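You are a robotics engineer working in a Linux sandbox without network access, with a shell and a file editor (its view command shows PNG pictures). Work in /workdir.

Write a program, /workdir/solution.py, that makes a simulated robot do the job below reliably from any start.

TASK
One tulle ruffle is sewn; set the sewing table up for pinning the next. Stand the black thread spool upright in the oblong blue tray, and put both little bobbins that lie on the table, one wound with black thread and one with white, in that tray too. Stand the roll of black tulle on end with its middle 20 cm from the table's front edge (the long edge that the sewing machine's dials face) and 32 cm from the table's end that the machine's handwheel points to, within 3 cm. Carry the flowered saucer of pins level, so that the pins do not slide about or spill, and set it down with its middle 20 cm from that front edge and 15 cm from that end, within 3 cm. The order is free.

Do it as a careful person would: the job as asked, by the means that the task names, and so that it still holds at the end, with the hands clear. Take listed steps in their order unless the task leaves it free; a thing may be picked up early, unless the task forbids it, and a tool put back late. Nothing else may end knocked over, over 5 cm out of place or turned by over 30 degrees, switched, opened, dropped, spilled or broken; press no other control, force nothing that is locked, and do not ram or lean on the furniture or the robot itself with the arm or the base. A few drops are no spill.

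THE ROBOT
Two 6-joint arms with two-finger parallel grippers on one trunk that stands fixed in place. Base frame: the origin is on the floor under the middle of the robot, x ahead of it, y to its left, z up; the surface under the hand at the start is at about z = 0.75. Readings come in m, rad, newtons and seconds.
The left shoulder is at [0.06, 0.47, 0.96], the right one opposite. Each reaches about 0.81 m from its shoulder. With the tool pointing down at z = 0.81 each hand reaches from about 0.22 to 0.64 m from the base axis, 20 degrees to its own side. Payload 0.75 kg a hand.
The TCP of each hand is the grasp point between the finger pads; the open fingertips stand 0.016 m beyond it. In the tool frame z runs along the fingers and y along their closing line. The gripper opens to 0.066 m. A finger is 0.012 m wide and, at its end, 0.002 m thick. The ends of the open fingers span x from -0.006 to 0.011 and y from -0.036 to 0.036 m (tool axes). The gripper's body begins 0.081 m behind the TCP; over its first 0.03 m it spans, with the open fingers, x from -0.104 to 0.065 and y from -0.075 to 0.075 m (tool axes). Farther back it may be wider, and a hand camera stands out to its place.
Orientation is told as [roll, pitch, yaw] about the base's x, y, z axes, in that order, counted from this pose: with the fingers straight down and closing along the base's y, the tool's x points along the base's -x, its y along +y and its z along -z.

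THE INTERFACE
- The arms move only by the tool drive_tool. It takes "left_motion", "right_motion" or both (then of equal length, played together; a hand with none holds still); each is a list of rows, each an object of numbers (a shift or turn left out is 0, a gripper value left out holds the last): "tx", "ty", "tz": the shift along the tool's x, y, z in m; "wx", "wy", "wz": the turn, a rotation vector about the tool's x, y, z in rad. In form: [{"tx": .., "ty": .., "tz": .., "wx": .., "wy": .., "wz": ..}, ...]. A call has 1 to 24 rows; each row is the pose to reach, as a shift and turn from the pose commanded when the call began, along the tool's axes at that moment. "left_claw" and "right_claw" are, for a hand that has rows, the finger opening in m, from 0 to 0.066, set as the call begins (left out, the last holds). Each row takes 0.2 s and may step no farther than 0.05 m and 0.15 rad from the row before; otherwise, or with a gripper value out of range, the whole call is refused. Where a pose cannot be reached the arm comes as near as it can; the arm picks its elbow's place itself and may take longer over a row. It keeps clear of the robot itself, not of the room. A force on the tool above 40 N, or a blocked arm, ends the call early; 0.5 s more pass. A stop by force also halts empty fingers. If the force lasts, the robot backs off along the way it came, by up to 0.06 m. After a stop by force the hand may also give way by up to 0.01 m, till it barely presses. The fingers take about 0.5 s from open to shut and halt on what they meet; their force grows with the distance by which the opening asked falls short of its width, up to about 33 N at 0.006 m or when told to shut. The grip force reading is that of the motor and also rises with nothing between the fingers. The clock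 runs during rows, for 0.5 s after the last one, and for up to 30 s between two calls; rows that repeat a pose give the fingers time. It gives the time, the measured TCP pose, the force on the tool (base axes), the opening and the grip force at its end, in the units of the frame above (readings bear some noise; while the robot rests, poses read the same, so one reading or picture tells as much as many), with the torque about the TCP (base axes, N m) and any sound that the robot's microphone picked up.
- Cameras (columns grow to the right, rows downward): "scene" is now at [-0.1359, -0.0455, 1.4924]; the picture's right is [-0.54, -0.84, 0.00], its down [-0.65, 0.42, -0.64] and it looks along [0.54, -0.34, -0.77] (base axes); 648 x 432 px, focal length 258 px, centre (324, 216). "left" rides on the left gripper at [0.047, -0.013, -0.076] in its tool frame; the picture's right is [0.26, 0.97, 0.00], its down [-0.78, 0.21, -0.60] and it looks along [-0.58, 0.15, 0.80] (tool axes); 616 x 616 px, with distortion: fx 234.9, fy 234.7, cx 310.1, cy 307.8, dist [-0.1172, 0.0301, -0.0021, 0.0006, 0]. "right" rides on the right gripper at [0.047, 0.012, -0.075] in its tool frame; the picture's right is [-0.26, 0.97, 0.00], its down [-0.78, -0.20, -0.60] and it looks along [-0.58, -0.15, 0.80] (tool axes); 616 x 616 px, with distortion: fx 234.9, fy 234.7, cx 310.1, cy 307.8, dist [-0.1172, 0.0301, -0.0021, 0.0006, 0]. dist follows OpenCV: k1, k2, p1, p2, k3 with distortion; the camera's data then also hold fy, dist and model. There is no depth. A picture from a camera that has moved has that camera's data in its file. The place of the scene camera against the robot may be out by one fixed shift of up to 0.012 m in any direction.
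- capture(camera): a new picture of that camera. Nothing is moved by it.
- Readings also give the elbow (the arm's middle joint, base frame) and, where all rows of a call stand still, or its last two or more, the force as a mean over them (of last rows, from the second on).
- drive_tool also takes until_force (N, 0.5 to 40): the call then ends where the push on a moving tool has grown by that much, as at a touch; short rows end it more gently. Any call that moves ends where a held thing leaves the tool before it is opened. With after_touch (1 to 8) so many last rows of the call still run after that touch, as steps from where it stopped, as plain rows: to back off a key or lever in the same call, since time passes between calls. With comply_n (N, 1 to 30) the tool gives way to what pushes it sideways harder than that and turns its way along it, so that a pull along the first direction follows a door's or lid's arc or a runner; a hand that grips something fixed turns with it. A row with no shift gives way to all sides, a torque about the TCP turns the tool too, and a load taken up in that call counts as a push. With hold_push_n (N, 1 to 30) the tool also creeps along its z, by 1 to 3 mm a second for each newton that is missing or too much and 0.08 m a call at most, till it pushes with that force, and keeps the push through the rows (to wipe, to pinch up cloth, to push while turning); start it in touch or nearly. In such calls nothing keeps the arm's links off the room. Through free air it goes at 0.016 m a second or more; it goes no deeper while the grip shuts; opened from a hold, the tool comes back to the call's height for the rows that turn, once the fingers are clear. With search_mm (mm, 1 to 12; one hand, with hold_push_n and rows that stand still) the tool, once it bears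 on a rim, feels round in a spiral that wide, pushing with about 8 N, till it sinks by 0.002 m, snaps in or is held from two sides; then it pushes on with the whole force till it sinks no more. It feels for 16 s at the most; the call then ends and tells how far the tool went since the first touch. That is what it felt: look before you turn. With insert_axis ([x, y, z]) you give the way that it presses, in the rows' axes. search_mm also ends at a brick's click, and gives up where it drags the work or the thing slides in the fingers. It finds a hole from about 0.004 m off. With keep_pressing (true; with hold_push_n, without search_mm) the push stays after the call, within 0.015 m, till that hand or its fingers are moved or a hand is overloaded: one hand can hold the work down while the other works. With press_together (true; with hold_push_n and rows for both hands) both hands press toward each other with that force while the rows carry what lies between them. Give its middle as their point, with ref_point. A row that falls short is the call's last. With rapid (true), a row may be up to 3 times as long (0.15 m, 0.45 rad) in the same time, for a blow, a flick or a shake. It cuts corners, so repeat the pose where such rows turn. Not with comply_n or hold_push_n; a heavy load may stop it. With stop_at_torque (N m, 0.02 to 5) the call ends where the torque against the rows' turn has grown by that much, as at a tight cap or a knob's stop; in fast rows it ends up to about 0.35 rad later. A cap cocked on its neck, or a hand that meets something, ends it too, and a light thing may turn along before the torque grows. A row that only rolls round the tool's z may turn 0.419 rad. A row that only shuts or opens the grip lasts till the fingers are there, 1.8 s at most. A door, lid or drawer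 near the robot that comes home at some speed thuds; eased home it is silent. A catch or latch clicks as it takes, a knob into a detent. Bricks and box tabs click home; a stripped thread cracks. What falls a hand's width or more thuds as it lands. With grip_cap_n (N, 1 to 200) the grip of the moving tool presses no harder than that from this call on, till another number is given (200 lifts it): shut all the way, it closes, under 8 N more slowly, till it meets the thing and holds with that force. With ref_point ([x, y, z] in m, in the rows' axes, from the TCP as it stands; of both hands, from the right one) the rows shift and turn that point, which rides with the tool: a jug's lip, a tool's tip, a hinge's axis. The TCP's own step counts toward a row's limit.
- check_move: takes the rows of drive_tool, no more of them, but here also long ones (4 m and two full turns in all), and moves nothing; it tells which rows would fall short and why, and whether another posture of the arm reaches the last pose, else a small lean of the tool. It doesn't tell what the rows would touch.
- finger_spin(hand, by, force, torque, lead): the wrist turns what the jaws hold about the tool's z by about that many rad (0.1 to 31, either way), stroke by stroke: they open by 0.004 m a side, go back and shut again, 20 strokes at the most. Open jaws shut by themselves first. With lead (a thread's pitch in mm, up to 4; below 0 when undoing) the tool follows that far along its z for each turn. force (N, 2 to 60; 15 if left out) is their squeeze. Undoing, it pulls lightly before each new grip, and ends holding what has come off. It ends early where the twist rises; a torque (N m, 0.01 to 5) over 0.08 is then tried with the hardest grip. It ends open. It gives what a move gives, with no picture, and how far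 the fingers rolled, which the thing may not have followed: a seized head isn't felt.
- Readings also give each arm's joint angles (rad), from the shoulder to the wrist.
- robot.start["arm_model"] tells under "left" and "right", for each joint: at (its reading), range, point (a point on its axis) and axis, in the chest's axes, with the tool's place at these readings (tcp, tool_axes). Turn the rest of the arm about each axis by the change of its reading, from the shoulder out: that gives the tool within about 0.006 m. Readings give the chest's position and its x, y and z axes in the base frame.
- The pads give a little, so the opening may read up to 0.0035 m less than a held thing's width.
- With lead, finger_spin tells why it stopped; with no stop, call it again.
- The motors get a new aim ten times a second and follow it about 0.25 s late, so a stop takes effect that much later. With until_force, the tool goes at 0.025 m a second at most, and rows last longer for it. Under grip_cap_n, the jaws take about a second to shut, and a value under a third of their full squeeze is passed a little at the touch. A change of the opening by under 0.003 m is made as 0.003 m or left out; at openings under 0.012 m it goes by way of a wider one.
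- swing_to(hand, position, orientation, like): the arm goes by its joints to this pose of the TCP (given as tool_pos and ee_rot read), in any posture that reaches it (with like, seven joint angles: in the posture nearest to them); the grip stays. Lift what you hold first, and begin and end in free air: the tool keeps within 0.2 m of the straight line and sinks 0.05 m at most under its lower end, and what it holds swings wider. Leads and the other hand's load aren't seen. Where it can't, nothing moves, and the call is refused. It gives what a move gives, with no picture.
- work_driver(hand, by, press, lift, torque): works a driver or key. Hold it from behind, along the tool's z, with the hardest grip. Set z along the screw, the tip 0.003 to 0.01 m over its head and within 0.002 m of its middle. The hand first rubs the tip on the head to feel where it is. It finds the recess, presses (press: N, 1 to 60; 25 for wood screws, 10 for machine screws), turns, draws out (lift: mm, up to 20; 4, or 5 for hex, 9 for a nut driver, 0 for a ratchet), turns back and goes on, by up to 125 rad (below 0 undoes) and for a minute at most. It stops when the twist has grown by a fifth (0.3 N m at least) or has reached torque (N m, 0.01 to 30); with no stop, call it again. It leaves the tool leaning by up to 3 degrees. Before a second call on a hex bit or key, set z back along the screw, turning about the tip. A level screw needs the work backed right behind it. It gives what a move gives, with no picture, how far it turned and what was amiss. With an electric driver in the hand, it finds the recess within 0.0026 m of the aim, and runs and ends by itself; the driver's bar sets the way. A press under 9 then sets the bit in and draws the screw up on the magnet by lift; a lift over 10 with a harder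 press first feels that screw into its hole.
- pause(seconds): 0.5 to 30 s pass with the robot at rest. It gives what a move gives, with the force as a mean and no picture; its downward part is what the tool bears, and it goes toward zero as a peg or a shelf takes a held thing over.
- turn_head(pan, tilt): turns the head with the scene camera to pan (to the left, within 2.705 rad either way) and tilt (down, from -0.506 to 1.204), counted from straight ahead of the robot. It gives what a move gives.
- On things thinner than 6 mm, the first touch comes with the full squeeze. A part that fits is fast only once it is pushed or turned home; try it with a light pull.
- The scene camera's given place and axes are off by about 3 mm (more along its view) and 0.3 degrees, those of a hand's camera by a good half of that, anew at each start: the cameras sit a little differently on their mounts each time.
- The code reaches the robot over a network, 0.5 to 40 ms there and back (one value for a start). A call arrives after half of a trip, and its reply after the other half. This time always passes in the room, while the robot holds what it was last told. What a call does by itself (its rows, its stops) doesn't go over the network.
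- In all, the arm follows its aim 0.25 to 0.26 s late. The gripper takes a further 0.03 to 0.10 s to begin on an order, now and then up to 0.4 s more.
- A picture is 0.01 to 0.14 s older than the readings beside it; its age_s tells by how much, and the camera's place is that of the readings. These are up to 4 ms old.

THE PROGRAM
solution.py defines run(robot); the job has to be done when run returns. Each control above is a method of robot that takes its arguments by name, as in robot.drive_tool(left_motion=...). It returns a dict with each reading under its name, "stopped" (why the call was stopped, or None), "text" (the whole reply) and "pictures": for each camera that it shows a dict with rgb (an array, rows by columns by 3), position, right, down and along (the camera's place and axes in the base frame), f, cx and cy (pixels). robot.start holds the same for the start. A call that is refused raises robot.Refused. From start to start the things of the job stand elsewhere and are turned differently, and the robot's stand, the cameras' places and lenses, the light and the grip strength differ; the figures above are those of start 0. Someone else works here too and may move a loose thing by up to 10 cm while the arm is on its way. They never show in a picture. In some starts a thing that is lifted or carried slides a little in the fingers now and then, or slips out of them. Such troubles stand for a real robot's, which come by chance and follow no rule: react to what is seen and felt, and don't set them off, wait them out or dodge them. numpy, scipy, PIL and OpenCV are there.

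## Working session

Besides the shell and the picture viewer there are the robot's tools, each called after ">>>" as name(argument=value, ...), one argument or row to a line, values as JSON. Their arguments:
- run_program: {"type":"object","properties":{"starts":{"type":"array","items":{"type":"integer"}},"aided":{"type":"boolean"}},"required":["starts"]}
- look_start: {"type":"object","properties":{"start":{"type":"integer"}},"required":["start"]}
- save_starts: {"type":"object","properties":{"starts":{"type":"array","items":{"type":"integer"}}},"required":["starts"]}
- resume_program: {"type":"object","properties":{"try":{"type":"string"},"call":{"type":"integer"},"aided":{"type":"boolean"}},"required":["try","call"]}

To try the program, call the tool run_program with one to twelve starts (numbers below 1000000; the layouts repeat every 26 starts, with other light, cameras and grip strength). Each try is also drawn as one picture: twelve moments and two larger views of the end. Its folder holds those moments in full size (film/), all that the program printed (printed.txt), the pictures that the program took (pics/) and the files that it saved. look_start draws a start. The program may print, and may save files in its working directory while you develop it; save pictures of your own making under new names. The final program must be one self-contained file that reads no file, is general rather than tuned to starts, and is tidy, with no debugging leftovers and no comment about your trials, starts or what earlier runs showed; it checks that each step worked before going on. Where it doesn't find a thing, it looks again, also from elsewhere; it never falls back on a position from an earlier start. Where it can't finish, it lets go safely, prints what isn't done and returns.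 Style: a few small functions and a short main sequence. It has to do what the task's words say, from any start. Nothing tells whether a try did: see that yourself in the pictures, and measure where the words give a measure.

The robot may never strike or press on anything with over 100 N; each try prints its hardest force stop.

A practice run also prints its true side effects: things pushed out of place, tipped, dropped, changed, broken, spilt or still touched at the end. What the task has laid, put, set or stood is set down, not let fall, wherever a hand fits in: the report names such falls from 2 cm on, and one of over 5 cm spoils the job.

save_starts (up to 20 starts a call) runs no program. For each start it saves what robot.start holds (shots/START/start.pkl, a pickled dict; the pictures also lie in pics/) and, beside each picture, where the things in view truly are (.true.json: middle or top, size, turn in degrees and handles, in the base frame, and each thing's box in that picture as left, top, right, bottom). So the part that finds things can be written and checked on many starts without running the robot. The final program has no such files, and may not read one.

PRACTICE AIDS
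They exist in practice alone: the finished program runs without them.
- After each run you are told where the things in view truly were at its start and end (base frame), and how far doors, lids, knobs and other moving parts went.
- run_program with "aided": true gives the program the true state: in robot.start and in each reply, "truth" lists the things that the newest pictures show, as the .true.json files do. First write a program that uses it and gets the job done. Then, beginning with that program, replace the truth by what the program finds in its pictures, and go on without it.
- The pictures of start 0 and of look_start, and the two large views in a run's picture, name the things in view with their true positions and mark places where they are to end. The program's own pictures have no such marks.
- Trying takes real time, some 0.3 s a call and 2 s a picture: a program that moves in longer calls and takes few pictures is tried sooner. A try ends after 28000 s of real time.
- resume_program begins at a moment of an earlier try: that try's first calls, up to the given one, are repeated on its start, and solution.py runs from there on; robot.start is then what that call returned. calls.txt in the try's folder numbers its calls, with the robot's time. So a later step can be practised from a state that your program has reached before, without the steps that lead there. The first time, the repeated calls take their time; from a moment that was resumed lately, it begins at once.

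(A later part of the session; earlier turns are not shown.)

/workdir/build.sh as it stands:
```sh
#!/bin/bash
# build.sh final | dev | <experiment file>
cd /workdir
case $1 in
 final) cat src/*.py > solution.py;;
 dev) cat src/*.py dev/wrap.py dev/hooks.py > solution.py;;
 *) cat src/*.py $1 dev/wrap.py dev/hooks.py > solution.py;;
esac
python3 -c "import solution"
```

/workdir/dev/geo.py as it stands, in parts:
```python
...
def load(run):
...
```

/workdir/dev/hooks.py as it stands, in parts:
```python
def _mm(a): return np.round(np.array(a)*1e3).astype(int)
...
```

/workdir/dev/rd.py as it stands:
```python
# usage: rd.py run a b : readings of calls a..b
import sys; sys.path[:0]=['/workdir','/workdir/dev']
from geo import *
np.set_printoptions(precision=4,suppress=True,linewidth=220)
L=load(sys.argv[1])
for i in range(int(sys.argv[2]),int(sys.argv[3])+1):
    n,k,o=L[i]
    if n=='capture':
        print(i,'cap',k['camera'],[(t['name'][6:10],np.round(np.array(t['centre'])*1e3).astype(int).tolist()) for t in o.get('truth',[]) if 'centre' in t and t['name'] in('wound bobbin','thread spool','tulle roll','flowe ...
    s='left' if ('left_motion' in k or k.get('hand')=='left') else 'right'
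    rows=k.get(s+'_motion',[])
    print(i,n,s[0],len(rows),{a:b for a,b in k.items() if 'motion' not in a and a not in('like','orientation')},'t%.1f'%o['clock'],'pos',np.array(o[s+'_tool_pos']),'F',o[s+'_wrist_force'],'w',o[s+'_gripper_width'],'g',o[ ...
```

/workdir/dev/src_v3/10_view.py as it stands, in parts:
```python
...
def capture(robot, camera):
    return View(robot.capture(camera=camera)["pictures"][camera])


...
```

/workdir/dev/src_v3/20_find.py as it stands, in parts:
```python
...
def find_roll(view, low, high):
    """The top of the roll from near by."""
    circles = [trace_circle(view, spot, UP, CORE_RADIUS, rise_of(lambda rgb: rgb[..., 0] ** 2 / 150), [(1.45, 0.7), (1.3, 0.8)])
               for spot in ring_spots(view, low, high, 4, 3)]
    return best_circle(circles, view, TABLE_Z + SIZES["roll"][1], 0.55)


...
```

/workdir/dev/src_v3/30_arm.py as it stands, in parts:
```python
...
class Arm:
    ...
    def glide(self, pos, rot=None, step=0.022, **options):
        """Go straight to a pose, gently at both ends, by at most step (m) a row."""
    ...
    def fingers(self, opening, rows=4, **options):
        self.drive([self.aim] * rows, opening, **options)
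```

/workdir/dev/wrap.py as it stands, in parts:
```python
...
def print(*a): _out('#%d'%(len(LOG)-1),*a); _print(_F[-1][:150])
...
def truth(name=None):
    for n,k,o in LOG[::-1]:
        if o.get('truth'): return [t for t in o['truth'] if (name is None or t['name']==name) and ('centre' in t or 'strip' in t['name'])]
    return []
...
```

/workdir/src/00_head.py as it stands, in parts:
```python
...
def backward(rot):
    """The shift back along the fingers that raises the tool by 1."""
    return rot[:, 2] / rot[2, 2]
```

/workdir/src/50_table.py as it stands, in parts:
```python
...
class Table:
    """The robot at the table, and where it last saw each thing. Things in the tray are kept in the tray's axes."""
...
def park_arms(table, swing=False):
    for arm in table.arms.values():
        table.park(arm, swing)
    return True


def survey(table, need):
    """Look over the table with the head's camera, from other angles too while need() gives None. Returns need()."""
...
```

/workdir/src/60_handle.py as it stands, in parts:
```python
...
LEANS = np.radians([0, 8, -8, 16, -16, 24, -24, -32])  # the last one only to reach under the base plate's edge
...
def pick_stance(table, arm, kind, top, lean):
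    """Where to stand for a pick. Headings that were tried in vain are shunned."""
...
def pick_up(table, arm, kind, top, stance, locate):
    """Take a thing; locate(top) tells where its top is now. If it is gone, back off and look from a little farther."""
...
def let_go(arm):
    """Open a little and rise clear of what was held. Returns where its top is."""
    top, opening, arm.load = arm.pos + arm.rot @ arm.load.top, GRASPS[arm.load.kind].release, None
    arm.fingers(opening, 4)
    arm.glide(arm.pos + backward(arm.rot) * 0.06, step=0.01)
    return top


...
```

```bash
cd /workdir; python3 dev/rd.py 025_start117 133 151 | cut -c1-230; python3 - <<'E'
import sys; sys.path[:0]=['/workdir','/workdir/dev']
from geo import *
L=load('025_start117')
for i in range(139,150):
    n,k,o=L[i]; print(i,n,[ (t['centre'],t.get('tilt')) for t in o.get('truth',[]) if t['name']=='tulle roll'], o.get('right_ft_torque'), o['text'][-160:].replace('\n',' | ') if n!='capture' else '')
E
ls runs/025_start117/film
```

```text
133 drive_tool r 21 {} t240.8 pos [ 0.5166 -0.2362  0.9828] F [-17.4, -10.3, -6.0] w 0.0285 g 0.1 
134 drive_tool r 2 {'right_claw': 0.045} t241.9 pos [ 0.5168 -0.2354  0.9833] F [-9.5, -6.2, -1.1] w 0.0445 g 0.1 
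135 cap right [(' spo', [354, 75, 781]), ('bobb', [370, 46, 760]), ('bobb', [354, 105, 760]), ('roll', [531, -212, 830]), ('ed s', [710, -277, 764]), (' spo', [360, 348, 777])]
136 drive_tool r 9 {} t244.4 pos [ 0.5294 -0.242   0.9362] F [0.3, -0.1, 4.9] w 0.0445 g 0.0 
137 cap right [(' spo', [354, 75, 781]), ('bobb', [370, 46, 760]), ('bobb', [354, 105, 760]), ('roll', [531, -212, 830]), ('ed s', [710, -277, 764]), (' spo', [360, 348, 777])]
138 drive_tool r 7 {} t246.5 pos [ 0.5313 -0.2407  0.8982] F [1.4, 0.9, 4.7] w 0.0445 g 0.0 
139 cap right [(' spo', [354, 75, 781]), ('bobb', [370, 46, 760]), ('bobb', [354, 105, 760]), ('roll', [532, -212, 830]), ('ed s', [710, -277, 764]), (' spo', [360, 348, 777])]
140 drive_tool r 6 {'grip_cap_n': 20, 'right_claw': 0.0} t249.0 pos [ 0.5314 -0.2418  0.896 ] F [1.7, 1.4, 6.6] w 0.025 g 17.7 
141 drive_tool r 7 {} t250.9 pos [ 0.5308 -0.2413  0.9142] F [-0.7, 0.2, -9.3] w 0.025 g 17.6 
142 drive_tool r 18 {} t255.2 pos [ 0.3846 -0.131   0.9181] F [13.3, 13.9, -2.0] w 0.025 g 18.1 
143 drive_tool r 6 {} t256.9 pos [ 0.3832 -0.1307  0.9042] F [2.8, 1.3, 4.4] w 0.025 g 18.0 
144 drive_tool r 4 {} t258.2 pos [ 0.3837 -0.1316  0.8996] F [-0.4, 1.4, 3.9] w 0.025 g 18.4 
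145 drive_tool r 4 {} t259.5 pos [ 0.3846 -0.131   0.8959] F [1.7, 2.9, 4.5] w 0.025 g 18.1 
146 drive_tool r 4 {} t260.8 pos [ 0.385  -0.1311  0.8955] F [5.1, 4.6, 11.1] w 0.025 g 17.4 
147 drive_tool r 1 {} t261.5 pos [ 0.3849 -0.1311  0.8955] F [-1.0, -0.7, 3.6] w 0.025 g 17.5 
148 drive_tool r 4 {'right_claw': 0.045} t263.5 pos [ 0.385  -0.1309  0.8962] F [-3.2, -3.0, -1.3] w 0.0452 g 0.0 
149 drive_tool r 12 {} t266.4 pos [ 0.3755 -0.1308  0.9557] F [0.6, -0.6, -9.5] w 0.0452 g 0.0 
150 drive_tool r 22 {} t271.4 pos [ 0.249  -0.5592  1.02  ] F [-6.7, 4.3, -7.6] w 0.0452 g 0.1 
151 cap scene [(' spo', [354, 75, 781]), ('bobb', [370, 46, 760]), ('bobb', [354, 105, 760]), ('roll', [369, -112, 830]), ('ed s', [710, -277, 764]), (' spo', [360, 348, 777])]
139 capture [([0.532, -0.212, 0.83], 1)] [-0.03, 0.22, -0.03] 
140 drive_tool [([0.536, -0.212, 0.831], 2)] [-0.04, 0.2, -0.06] of: [2.094, -3.84] | chest position: [-0.0, 0.0001, 0.9601] | chest axes: [[1.0, 0.0, 0.0001], [0.0, 1.0, 0.0], [-0.0001, 0.0, 1.0]] | head pan, tilt: [-0.351, 0.852]
141 drive_tool [([0.535, -0.212, 0.849], 2)] [0.04, -0.33, 0.04] 's z of: [2.094, -3.84] | chest position: [0.0001, 0.0001, 0.9601] | chest axes: [[1.0, 0.0, 0.0], [0.0, 1.0, 0.0], [0.0, 0.0, 1.0]] | head pan, tilt: [-0.351, 0.852]
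142 drive_tool [([0.378, -0.101, 0.854], 2)] [-0.2, 0.12, -0.02] 's z of: [2.094, -3.84] | chest position: [0.0001, 0.0001, 0.9601] | chest axes: [[1.0, 0.0, 0.0], [0.0, 1.0, 0.0], [0.0, 0.0, 1.0]] | head pan, tilt: [-0.351, 0.852]
143 drive_tool [([0.377, -0.102, 0.839], 2)] [-0.26, 0.18, 0.02] 's z of: [2.094, -3.84] | chest position: [0.0001, 0.0001, 0.9601] | chest axes: [[1.0, 0.0, 0.0], [0.0, 1.0, 0.0], [0.0, 0.0, 1.0]] | head pan, tilt: [-0.351, 0.852]
144 drive_tool [([0.377, -0.102, 0.835], 2)] [-0.19, 0.2, -0.07] 's z of: [2.094, -3.84] | chest position: [0.0001, 0.0001, 0.9601] | chest axes: [[1.0, 0.0, 0.0], [0.0, 1.0, 0.0], [0.0, 0.0, 1.0]] | head pan, tilt: [-0.351, 0.852]
145 drive_tool [([0.379, -0.102, 0.831], 2)] [-0.22, 0.3, -0.02] 's z of: [2.094, -3.84] | chest position: [0.0001, 0.0001, 0.9601] | chest axes: [[1.0, 0.0, 0.0], [0.0, 1.0, 0.0], [0.0, 0.0, 1.0]] | head pan, tilt: [-0.351, 0.852]
146 drive_tool [([0.379, -0.102, 0.831], 2)] [-0.4, 0.35, -0.09] of: [2.094, -3.84] | chest position: [-0.0, 0.0001, 0.9601] | chest axes: [[1.0, 0.0, 0.0002], [0.0, 1.0, 0.0], [-0.0002, 0.0, 1.0]] | head pan, tilt: [-0.351, 0.852]
147 drive_tool [([0.379, -0.102, 0.831], 2)] [0.17, -0.2, 0.11] of: [2.094, -3.84] | chest position: [-0.0, 0.0001, 0.9601] | chest axes: [[1.0, 0.0, 0.0001], [0.0, 1.0, 0.0], [-0.0001, 0.0, 1.0]] | head pan, tilt: [-0.351, 0.852]
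148 drive_tool [([0.379, -0.097, 0.831], 3)] [0.24, -0.15, 0.04] 's z of: [2.094, -3.84] | chest position: [0.0001, 0.0001, 0.9601] | chest axes: [[1.0, 0.0, 0.0], [0.0, 1.0, 0.0], [0.0, 0.0, 1.0]] | head pan, tilt: [-0.351, 0.852]
149 drive_tool [([0.369, -0.097, 0.89], 3)] [0.15, -0.29, 0.04] 's z of: [2.094, -3.84] | chest position: [0.0001, 0.0001, 0.9601] | chest axes: [[1.0, 0.0, 0.0], [0.0, 1.0, 0.0], [0.0, 0.0, 1.0]] | head pan, tilt: [-0.351, 0.852]
00_0s.png
01_13s.png
02_40s.png
03_66s.png
04_88s.png
05_115s.png
06_146s.png
07_185s.png
08_229s.png
09_271s.png
10_324s.png
11_357s.png
```

View /workdir/runs/025_start117/film.png

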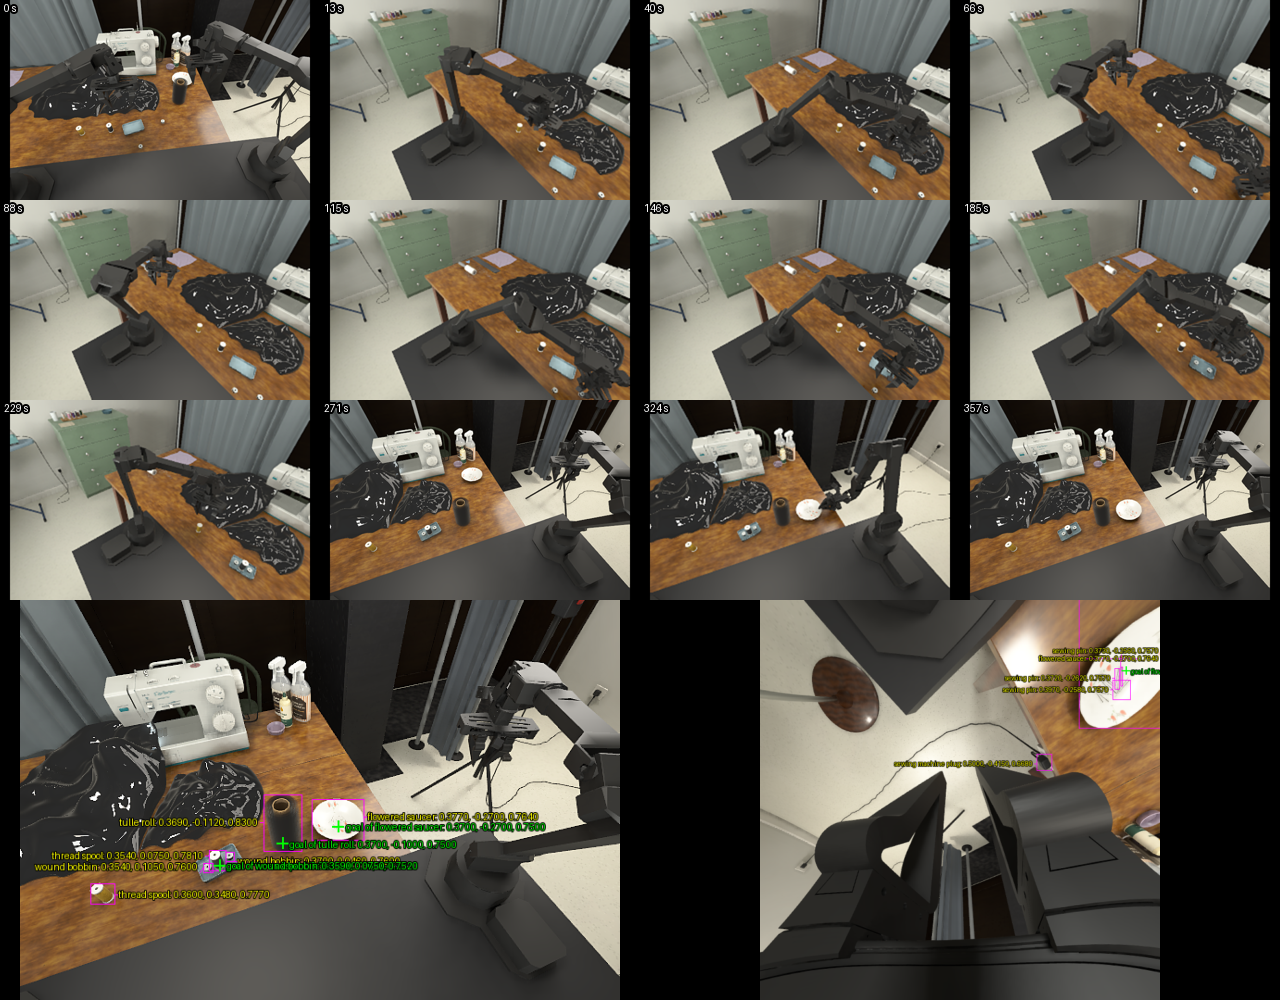

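```bash
cd /workdir; cat > dev/t36.py <<'E'
import sys,glob,pickle,numpy as np
from scipy.spatial.transform import Rotation as Ro
np.set_printoptions(linewidth=200,suppress=True)
def roll(o):
    t=[t for t in o.get('truth',[]) if t['name']=='tulle roll' and 'centre' in t]
    return (np.array(t[0]['centre']),t[0].get('tilt')) if t else (np.full(3,np.nan),-1)
for run in sorted(glob.glob('/workdir/runs/0*_start*')):
    name=run.split('/')[-1]
    if name[:3] not in sys.argv[1:]: continue
    L=pickle.load(open(run+'/log.pkl','rb'))
    for i,(n,k,o) in enumerate(L):
        if k.get('grip_cap_n')==20:
            s='right' if 'right_claw' in k else 'left'
            j=next((j for j in range(i+1,len(L)) if s+'_claw' in L[j][1]),None)
            if j is None: continue
            R=Ro.from_euler('xyz',L[j][2][s+'_ee_rot']).as_matrix()@np.diag([-1,1,-1.]); lean=np.degrees(np.arccos(-R[2,2]))
            a,b,c=roll(L[j-1][2]),roll(L[j][2]),roll(L[j+1][2]); p0,p1,p2=roll(L[i-4][2]),roll(L[i-1][2]),roll(o)
            f=lambda v:'%4.0f%4.0f%4.0f'%tuple(v*1e3*[1,1,1])
            print(name[4:].ljust(9),'lean%3.0f w%.1f tcpz %.0f/%.0f'%(lean,o[s+'_gripper_width']*1e3,o[s+'_tool_pos'][2]*1e3,L[j][2][s+'_tool_pos'][2]*1e3),'| in',f((p1[0]-p0[0])@R),'T',p1[1],'| shut',f((p2[0]-p1[0])@R),'T',p2[1],'| down T',a[1],'open',f((b[0]-a[0])@R),'T',b[1],'| out',f((c[0]-b[0])@R),'T',c[1])
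E
python3 dev/t36.py 019 020 025
```

```text
start64   lean  8 w27.5 tcpz 897/897 | in    0   0   0 T 0 | shut   -1  -1   0 T 1 | down T 1 open    1   1  -0 T 0 | out    0   0   0 T 0
start65   lean  8 w25.5 tcpz 898/897 | in    0   0   0 T 0 | shut   -1  -0   0 T 1 | down T 1 open    2   0  -0 T 0 | out    0   0   0 T 0
start66   lean  7 w25.0 tcpz 895/894 | in    0   0   0 T 0 | shut   -2   1   0 T 1 | down T 1 open    2   1  -0 T 0 | out    0   0   0 T 0
start67   lean  7 w23.4 tcpz 894/892 | in    0   0   0 T 0 | shut   -3   1  -1 T 5 | down T 5 open    0   5   1 T 1 | out    0   2  -0 T 0
start68   lean  0 w25.2 tcpz 896/897 | in   -1   0  -0 T 1 | shut   -3  -1  -1 T 3 | down T 6 open    2   2   1 T 4 | out    5   2   1 T 0
start69   lean  8 w24.1 tcpz 899/898 | in    0   0   0 T 0 | shut   -0   2   0 T 1 | down T 0 open    0  -1  -0 T 0 | out    0   0   0 T 0
start70   lean  0 w25.4 tcpz 894/894 | in    0   0   0 T 0 | shut   -1  -2   0 T 1 | down T 3 open    1   3   1 T 1 | out    2   1  -0 T 0
start72   lean  8 w24.2 tcpz 897/901 | in    0   0   0 T 0 | shut    0   0   0 T 0 | down T 1 open    1  -1  -0 T 0 | out    0   0   0 T 0
start73   lean  7 w25.0 tcpz 899/900 | in    0   0   0 T 0 | shut   -0   3   0 T 1 | down T 4 open   -2   2   0 T 3 | out   -4  -0   2 T 0
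start74   lean  8 w25.8 tcpz 899/899 | in    0   0   0 T 0 | shut   -1   1   0 T 1 | down T 1 open    1   0  -0 T 0 | out    0   0   0 T 0
start75   lean  0 w25.0 tcpz 898/897 | in    0   0   0 T 0 | shut    1   0   0 T 0 | down T 0 open   -0   1  -0 T 0 | out    0   0   0 T 0
start102  lean  8 w25.2 tcpz 896/898 | in    0   0   0 T 0 | shut   -0   2   0 T 1 | down T 1 open   -1   5  -1 T 2 | out    0  -3   1 T 0
start77   lean  8 w25.2 tcpz 902/902 | in    0   0   0 T 0 | shut    1   1  -0 T 1 | down T 1 open    0  -1  -0 T 0 | out    0   0   0 T 0
start78   lean 16 w25.9 tcpz 899/897 | in    0   0   0 T 0 | shut    0   0   0 T 0 | down T 0 open    0   0   0 T 0 | out    0   0   0 T 0
start80   lean  8 w24.2 tcpz 895/895 | in   -1   0   0 T 1 | shut   -4   2   1 T 1 | down T 2 open    1   2   1 T 0 | out    0   0   0 T 0
start82   lean 24 w27.0 tcpz 901/900 | in    0   0   0 T 0 | shut    2  -1  -2 T 2 | down T 1 open   -1   2   0 T 0 | out    0   0   0 T 0
start83   lean  8 w26.3 tcpz 895/893 | in    0   0   0 T 0 | shut   -1  -0   0 T 0 | down T 1 open   -0   2   0 T 0 | out    0   0   0 T 0
start85   lean  1 w25.7 tcpz 892/891 | in    0   0   0 T 0 | shut   -4   4  -1 T 5 | down T 4 open    0   4   1 T 1 | out    0   2  -0 T 0
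start85   lean  1 w25.3 tcpz 897/898 | in    0   0   0 T 0 | shut   -0  -1  -0 T 1 | down T 2 open    1   3   1 T 0 | out   -0  -1  -0 T 0
start87   lean  1 w25.6 tcpz 899/896 | in    0   0   0 T 0 | shut    0   1   0 T 0 | down T 2 open    2   0   0 T 0 | out    0   0   0 T 0
start88   lean  8 w24.8 tcpz 901/901 | in    0   0   0 T 0 | shut   -1  -0   0 T 1 | down T 1 open   -0   1   0 T 0 | out    0   0   0 T 0
start94   lean  8 w25.0 tcpz 900/901 | in    0   0   0 T 0 | shut   -2  -2   0 T 1 | down T 1 open    1   1  -0 T 0 | out    0   0   0 T 0
start98   lean  9 w24.2 tcpz 902/901 | in    0   0   0 T 0 | shut   -1   2   0 T 1 | down T 0 open    0   0   0 T 0 | out    0   0   0 T 0
start103  lean  0 w25.5 tcpz 900/900 | in    0   0   0 T 0 | shut   -2   1   0 T 1 | down T 3 open    4   1   1 T 0 | out    0   0   0 T 0
start104  lean 16 w25.8 tcpz 904/902 | in    0   0   0 T 0 | shut    0   0   0 T 0 | down T 1 open    1  -0  -0 T 0 | out    0   0   0 T 0
start107  lean  8 w25.1 tcpz 898/896 | in    0   0   0 T 0 | shut    0  -1  -0 T 1 | down T 2 open    3   1   1 T 0 | out    0   0   0 T 0
start111  lean  8 w25.0 tcpz 896/894 | in    0   0   0 T 0 | shut    3   2  -1 T 4 | down T 4 open    1   5   1 T 1 | out   -1   2   0 T 0
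start111  lean  0 w25.0 tcpz 898/896 | in    0   0   0 T 0 | shut    3  -0  -1 T 3 | down T 4 open    1   4   1 T 1 | out    0   1   0 T 0
start113  lean  0 w24.2 tcpz 896/893 | in    0   0   0 T 0 | shut   -2   2  -0 T 1 | down T 5 open    3   4  -0 T 2 | out    2   1   1 T 0
start117  lean  8 w25.0 tcpz 896/896 | in   -1  -0   0 T 1 | shut   -4  -0  -0 T 2 | down T 2 open   -0   5   0 T 3 | out    2   0 -60 T 3
start120  lean  8 w25.2 tcpz 899/900 | in    0   0   0 T 0 | shut    0   0   0 T 0 | down T 1 open   -0   1   0 T 0 | out    0   0   0 T 0
start122  lean  0 w25.2 tcpz 900/901 | in    0   0   0 T 0 | shut   -3   0  -0 T 1 | down T 2 open    3   1   1 T 0 | out    0   0   0 T 0
start123  lean  8 w25.1 tcpz 897/894 | in    0   0   0 T 0 | shut   -3   0   0 T 1 | down T 2 open    2   2   1 T 0 | out    0   0   0 T 0
start125  lean  8 w28.1 tcpz 898/898 | in    0   0   0 T 0 | shut   -1  -1   0 T 1 | down T 1 open    1  -1  -0 T 0 | out    0   0   0 T 0
start127  lean  0 w24.7 tcpz 903/902 | in    0   0   0 T 0 | shut   -0   1   0 T 1 | down T 0 open    0   0   0 T 0 | out    0   0   0 T 0
start128  lean  8 w25.8 tcpz 892/893 | in    0   0   0 T 0 | shut   -0   1   0 T 1 | down T 2 open   -0   3   1 T 0 | out    0   0   0 T 0
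```

```bash
cd /workdir; cat > dev/x2.py <<'E'


def run(robot):
    table = Table(robot); arm = table.arms['right']
    capture(robot,'right')
    def rep(s):
        t=truth('tulle roll')[0]; _print(s,'w%.4f'%arm.width,_mm(arm.pos),t['centre'],t['tilt'])
    rep('start')
    for o in (0.029,0.0325,0.036,0.0395,0.043,0.0465,0.05):
        arm.fingers(o,3); rep(o)
    capture(robot,'right')
    for o in (0.0465,0.043,0.0395,0.036):
        arm.fingers(o,3); rep(o)
    for i in range(4):
        arm.glide(arm.pos+backward(arm.rot)*0.009,step=0.004); v=capture(robot,'right'); rep('up')
E
./build.sh dev/x2.py
```

```text
(no output)
```

>>> resume_program(
  try="025_start117",
  call=147,
  aided=true,
)

```text
start 117: the program ran to its end; ended at 286 s after 21 calls; force stops 0; side effects: none; picture: runs/026_start117/film.png
truly, at the start (base frame, m): thread spool middle [0.359, 0.196, 0.777], turned -61.0 degrees; bobbin tray top [0.359, 0.075, 0.752], turned 14.0 degrees; wound bobbin middle [0.379, -0.091, 0.756], turned 79.0 degrees; wound bobbin middle [0.243, 0.04, 0.756], turned 129.0 degrees; tulle roll middle [0.531, -0.212, 0.83], turned -15.0 degrees; sewing table front strip top [0.31, 0.398, 0.75], turned -90.0 degrees; flowered saucer middle [0.71, -0.277, 0.764], turned -135.0 degrees; bobbin tray middle [0.359, 0.075, 0.758], turned 14.0 degrees; thread spool middle [0.36, 0.348, 0.777], turned -90.0 degrees; gathered tulle ruffle middle [0.593, 0.07, 0.78], its own corners [[0.547, -0.018, 0.751], [0.554, 0.158, 0.786], [0.554, 0.168, 0.812], [0.546, 0.01, 0.816]], 44% lying open
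truly, at the end (base frame, m): thread spool middle [0.354, 0.075, 0.781], turned -31.0 degrees; bobbin tray top [0.359, 0.075, 0.752], turned 14.0 degrees; wound bobbin middle [0.37, 0.046, 0.76], turned 41.0 degrees; wound bobbin middle [0.354, 0.105, 0.76], turned 48.0 degrees; tulle roll middle [0.378, -0.108, 0.83], turned -2.0 degrees; sewing table front strip top [0.31, 0.398, 0.75], turned -90.0 degrees; flowered saucer middle [0.71, -0.277, 0.764], turned -135.0 degrees; bobbin tray middle [0.359, 0.075, 0.758], turned 14.0 degrees; gathered tulle ruffle middle [0.593, 0.07, 0.78], its own corners [[0.547, -0.018, 0.751], [0.554, 0.158, 0.786], [0.554, 0.168, 0.812], [0.546, 0.01, 0.816]], 44% lying open; thread spool middle [0.36, 0.348, 0.777], turned -90.0 degrees
truly, parts that move: stitch pattern dial turns from 0 (shut) to 180 (open) degrees: 0 at the start, 0 to 0 on the way, 0 at the end; speed slider slides from 22 (shut) to 44 (open) mm: 22 at the start, 22 to 22 on the way, 22 at the end; stitch length dial turns from 0 (shut) to 180 (open) degrees: 60 at the start, 60 to 60 on the way, 60 at the end; power switch turns from -14 (shut) to 14 (open) degrees: 14 at the start, 14 to 14 on the way, 14 at the end; starch spray trigger turns from 0 (shut) to 22 (open) degrees: -0 at the start, -0 to -0 on the way, -0 at the end; bobbin winder slides from 0 (shut) to 8 (open) mm: 0 at the start, 0 to 0 on the way, 0 at the end; handwheel turns from 0 (shut) to 360 (open) degrees: -0 at the start, -0 to -0 on the way, -0 at the end
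start w0.0250 [ 385 -131  895] [0.379, -0.102, 0.831] 2
0.029 w0.0293 [ 385 -131  896] [0.379, -0.102, 0.831] 1
0.0325 w0.0320 [ 385 -132  896] [0.379, -0.101, 0.831] 2
0.036 w0.0363 [ 384 -132  896] [0.379, -0.101, 0.831] 2
0.0395 w0.0390 [ 384 -132  896] [0.379, -0.1, 0.831] 2
0.043 w0.0433 [ 384 -132  896] [0.378, -0.099, 0.831] 3
0.0465 w0.0460 [ 384 -133  896] [0.378, -0.099, 0.831] 3
0.05 w0.0499 [ 384 -132  897] [0.378, -0.098, 0.831] 4
0.0465 w0.0472 [ 384 -132  897] [0.379, -0.098, 0.831] 4
0.043 w0.0429 [ 384 -132  896] [0.379, -0.1, 0.831] 4
0.0395 w0.0390 [ 384 -132  896] [0.379, -0.102, 0.831] 3
0.036 w0.0359 [ 384 -133  897] [0.378, -0.108, 0.83] 0
up w0.0359 [ 381 -132  898] [0.378, -0.108, 0.83] 0
up w0.0359 [ 380 -132  905] [0.378, -0.108, 0.83] 0
up w0.0359 [ 380 -132  914] [0.378, -0.108, 0.83] 0
up w0.0359 [ 378 -133  922] [0.378, -0.108, 0.83] 0
```

```bash
cd /workdir; cat > dev/x2.py <<'E'


def run(robot):
    table = Table(robot); arm = table.arms['right']
    capture(robot,'right')
    def st():
        t=truth('tulle roll')[0]; return '%d,%d,%d/T%d'%(*_mm(np.array(t['centre'])-c0),t['tilt'])
    c0=np.array([.531,-.212,.83]); p0=arm.pos.copy()
    for dz in (0.012,0.008,0.004,0,-0.004):
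        arm.fingers(0.036,2)
        arm.glide(p0+backward(arm.rot)*dz,step=0.004); arm.glide(p0+backward(arm.rot)*dz,step=0.004)
        arm.fingers(0,6,grip_cap_n=20); s='z%.1f w%.1f %s |'%(arm.pos[2]*1e3,arm.width*1e3,st())
        for o in (0.031,0.036,0.041,0.046,0.051,0.056):
            arm.fingers(o,3); s+=' %d:%s'%(o*1e3,st())
        _print(s)
        arm.fingers(0,6,grip_cap_n=20)
E
./build.sh dev/x2.py
```

```text
(no output)
```

>>> resume_program(
  try="025_start117",
  call=138,
  aided=true,
)

```text
start 117: the program ran to its end; ended at 329 s after 56 calls; force stops 0; side effects: tulle roll black is still touched; picture: runs/027_start117/film.png
truly, at the start (base frame, m): thread spool middle [0.359, 0.196, 0.777], turned -61.0 degrees; bobbin tray top [0.359, 0.075, 0.752], turned 14.0 degrees; wound bobbin middle [0.379, -0.091, 0.756], turned 79.0 degrees; wound bobbin middle [0.243, 0.04, 0.756], turned 129.0 degrees; tulle roll middle [0.531, -0.212, 0.83], turned -15.0 degrees; sewing table front strip top [0.31, 0.398, 0.75], turned -90.0 degrees; flowered saucer middle [0.71, -0.277, 0.764], turned -135.0 degrees; bobbin tray middle [0.359, 0.075, 0.758], turned 14.0 degrees; thread spool middle [0.36, 0.348, 0.777], turned -90.0 degrees; gathered tulle ruffle middle [0.593, 0.07, 0.78], its own corners [[0.547, -0.018, 0.751], [0.554, 0.158, 0.786], [0.554, 0.168, 0.812], [0.546, 0.01, 0.816]], 44% lying open
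truly, at the end (base frame, m): thread spool middle [0.354, 0.075, 0.781], turned -31.0 degrees; bobbin tray top [0.359, 0.075, 0.752], turned 14.0 degrees; wound bobbin middle [0.37, 0.046, 0.76], turned 41.0 degrees; wound bobbin middle [0.354, 0.105, 0.76], turned 48.0 degrees; tulle roll middle [0.538, -0.212, 0.831], turned -42.0 degrees; sewing table front strip top [0.31, 0.398, 0.75], turned -90.0 degrees; flowered saucer middle [0.71, -0.277, 0.764], turned -135.0 degrees; thread spool middle [0.36, 0.348, 0.777], turned -90.0 degrees; gathered tulle ruffle middle [0.593, 0.07, 0.78], its own corners [[0.547, -0.018, 0.751], [0.554, 0.158, 0.786], [0.554, 0.168, 0.812], [0.546, 0.01, 0.816]], 44% lying open; stitch pattern dial middle [0.822, -0.034, 0.873], turned to 0.0 degrees (shut 0.0, open 180.0); stitch length dial middle [0.823, -0.031, 0.971], turned to 60.0 degrees (shut 0.0, open 180.0); lilac dish middle [0.875, -0.218, 0.761], turned -90.0 degrees; starch spray trigger middle [0.902, -0.311, 0.94], turned to -0.0 degrees (shut 0.0, open 22.0); machine oil bottle middle [0.901, -0.269, 0.818], turned -148.0 degrees; bobbin tray middle [0.359, 0.075, 0.758], turned 14.0 degrees; handwheel middle [0.902, -0.115, 0.964], turned to -0.0 degrees (shut 0.0, open 360.0)
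truly, parts that move: stitch pattern dial turns from 0 (shut) to 180 (open) degrees: 0 at the start, 0 to 0 on the way, 0 at the end; speed slider slides from 22 (shut) to 44 (open) mm: 22 at the start, 22 to 22 on the way, 22 at the end; stitch length dial turns from 0 (shut) to 180 (open) degrees: 60 at the start, 60 to 60 on the way, 60 at the end; power switch turns from -14 (shut) to 14 (open) degrees: 14 at the start, 14 to 14 on the way, 14 at the end; starch spray trigger turns from 0 (shut) to 22 (open) degrees: -0 at the start, -0 to -0 on the way, -0 at the end; bobbin winder slides from 0 (shut) to 8 (open) mm: 0 at the start, 0 to 0 on the way, 0 at the end; handwheel turns from 0 (shut) to 360 (open) degrees: -0 at the start, -0 to -0 on the way, -0 at the end
z910.1 w25.7 1,-1,1/T1 | 31:1,-1,0/T0 36:1,0,0/T0 41:1,0,0/T0 46:1,0,0/T0 51:1,0,0/T0 56:1,0,0/T0
z904.0 w25.0 3,2,1/T1 | 31:2,2,0/T1 36:2,3,0/T0 41:2,3,0/T0 46:2,3,0/T0 51:2,3,0/T0 56:2,3,0/T0
z906.6 w24.2 8,1,1/T2 | 31:7,3,0/T1 36:7,4,0/T0 41:7,4,0/T0 46:7,4,0/T0 51:7,4,0/T0 56:7,4,0/T0
z899.4 w25.0 7,1,1/T2 | 31:7,2,0/T1 36:8,3,0/T0 41:8,3,0/T0 46:8,3,0/T0 51:8,3,0/T0 56:8,3,0/T0
z892.4 w25.4 7,0,1/T2 | 31:8,1,0/T1 36:8,3,0/T0 41:8,3,0/T0 46:8,3,0/T0 51:8,3,0/T0 56:8,3,0/T0
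```

```bash
cd /workdir
cat > dev/x2.py <<'E'


def run(robot):
    table = Table(robot); arm = table.arms['right']; park_arms(table, True)
    seen = survey(table, lambda: table.roll)
    stance = min(filter(None,(pick_stance(table, arm, 'roll', seen, lean) for lean in LEANS[:4])), key=lambda s:s.cost)
    def locate(top):
        circle = find_roll(capture(table.robot, arm.side), top - 0.13, top + 0.13)
        return circle and circle.centre
    c=[]
    f=arm.fingers
    def fingers(o,*a,**k):
        if o==0 and not c: c.append((np.array(truth('tulle roll')[0]['centre']),arm.pos.copy()))
        f(o,*a,**k)
    arm.fingers=fingers
    pick_up(table, arm, 'roll', seen, stance, locate)
    s='lean%d top%s w%.1f T%d:'%(np.degrees(stance.lean),_mm(arm.load.top),arm.width*1e3,truth('tulle roll')[0]['tilt'])
    for i in range(5):
        arm.fingers(0.04,3); t=truth('tulle roll')[0]
        d=(np.array(t['centre'])-c[0][0]-(arm.pos-c[0][1]))@arm.rot
        arm.fingers(0,6,grip_cap_n=20); s+=' %.0f,%.0f/T%d>w%.1f/T%d'%(d[0]*1e3,d[1]*1e3,t['tilt'],arm.width*1e3,truth('tulle roll')[0]['tilt'])
    _print(s); let_go(arm); capture(robot,'right')
E
./build.sh dev/x2.py
```

```text
(no output)
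```

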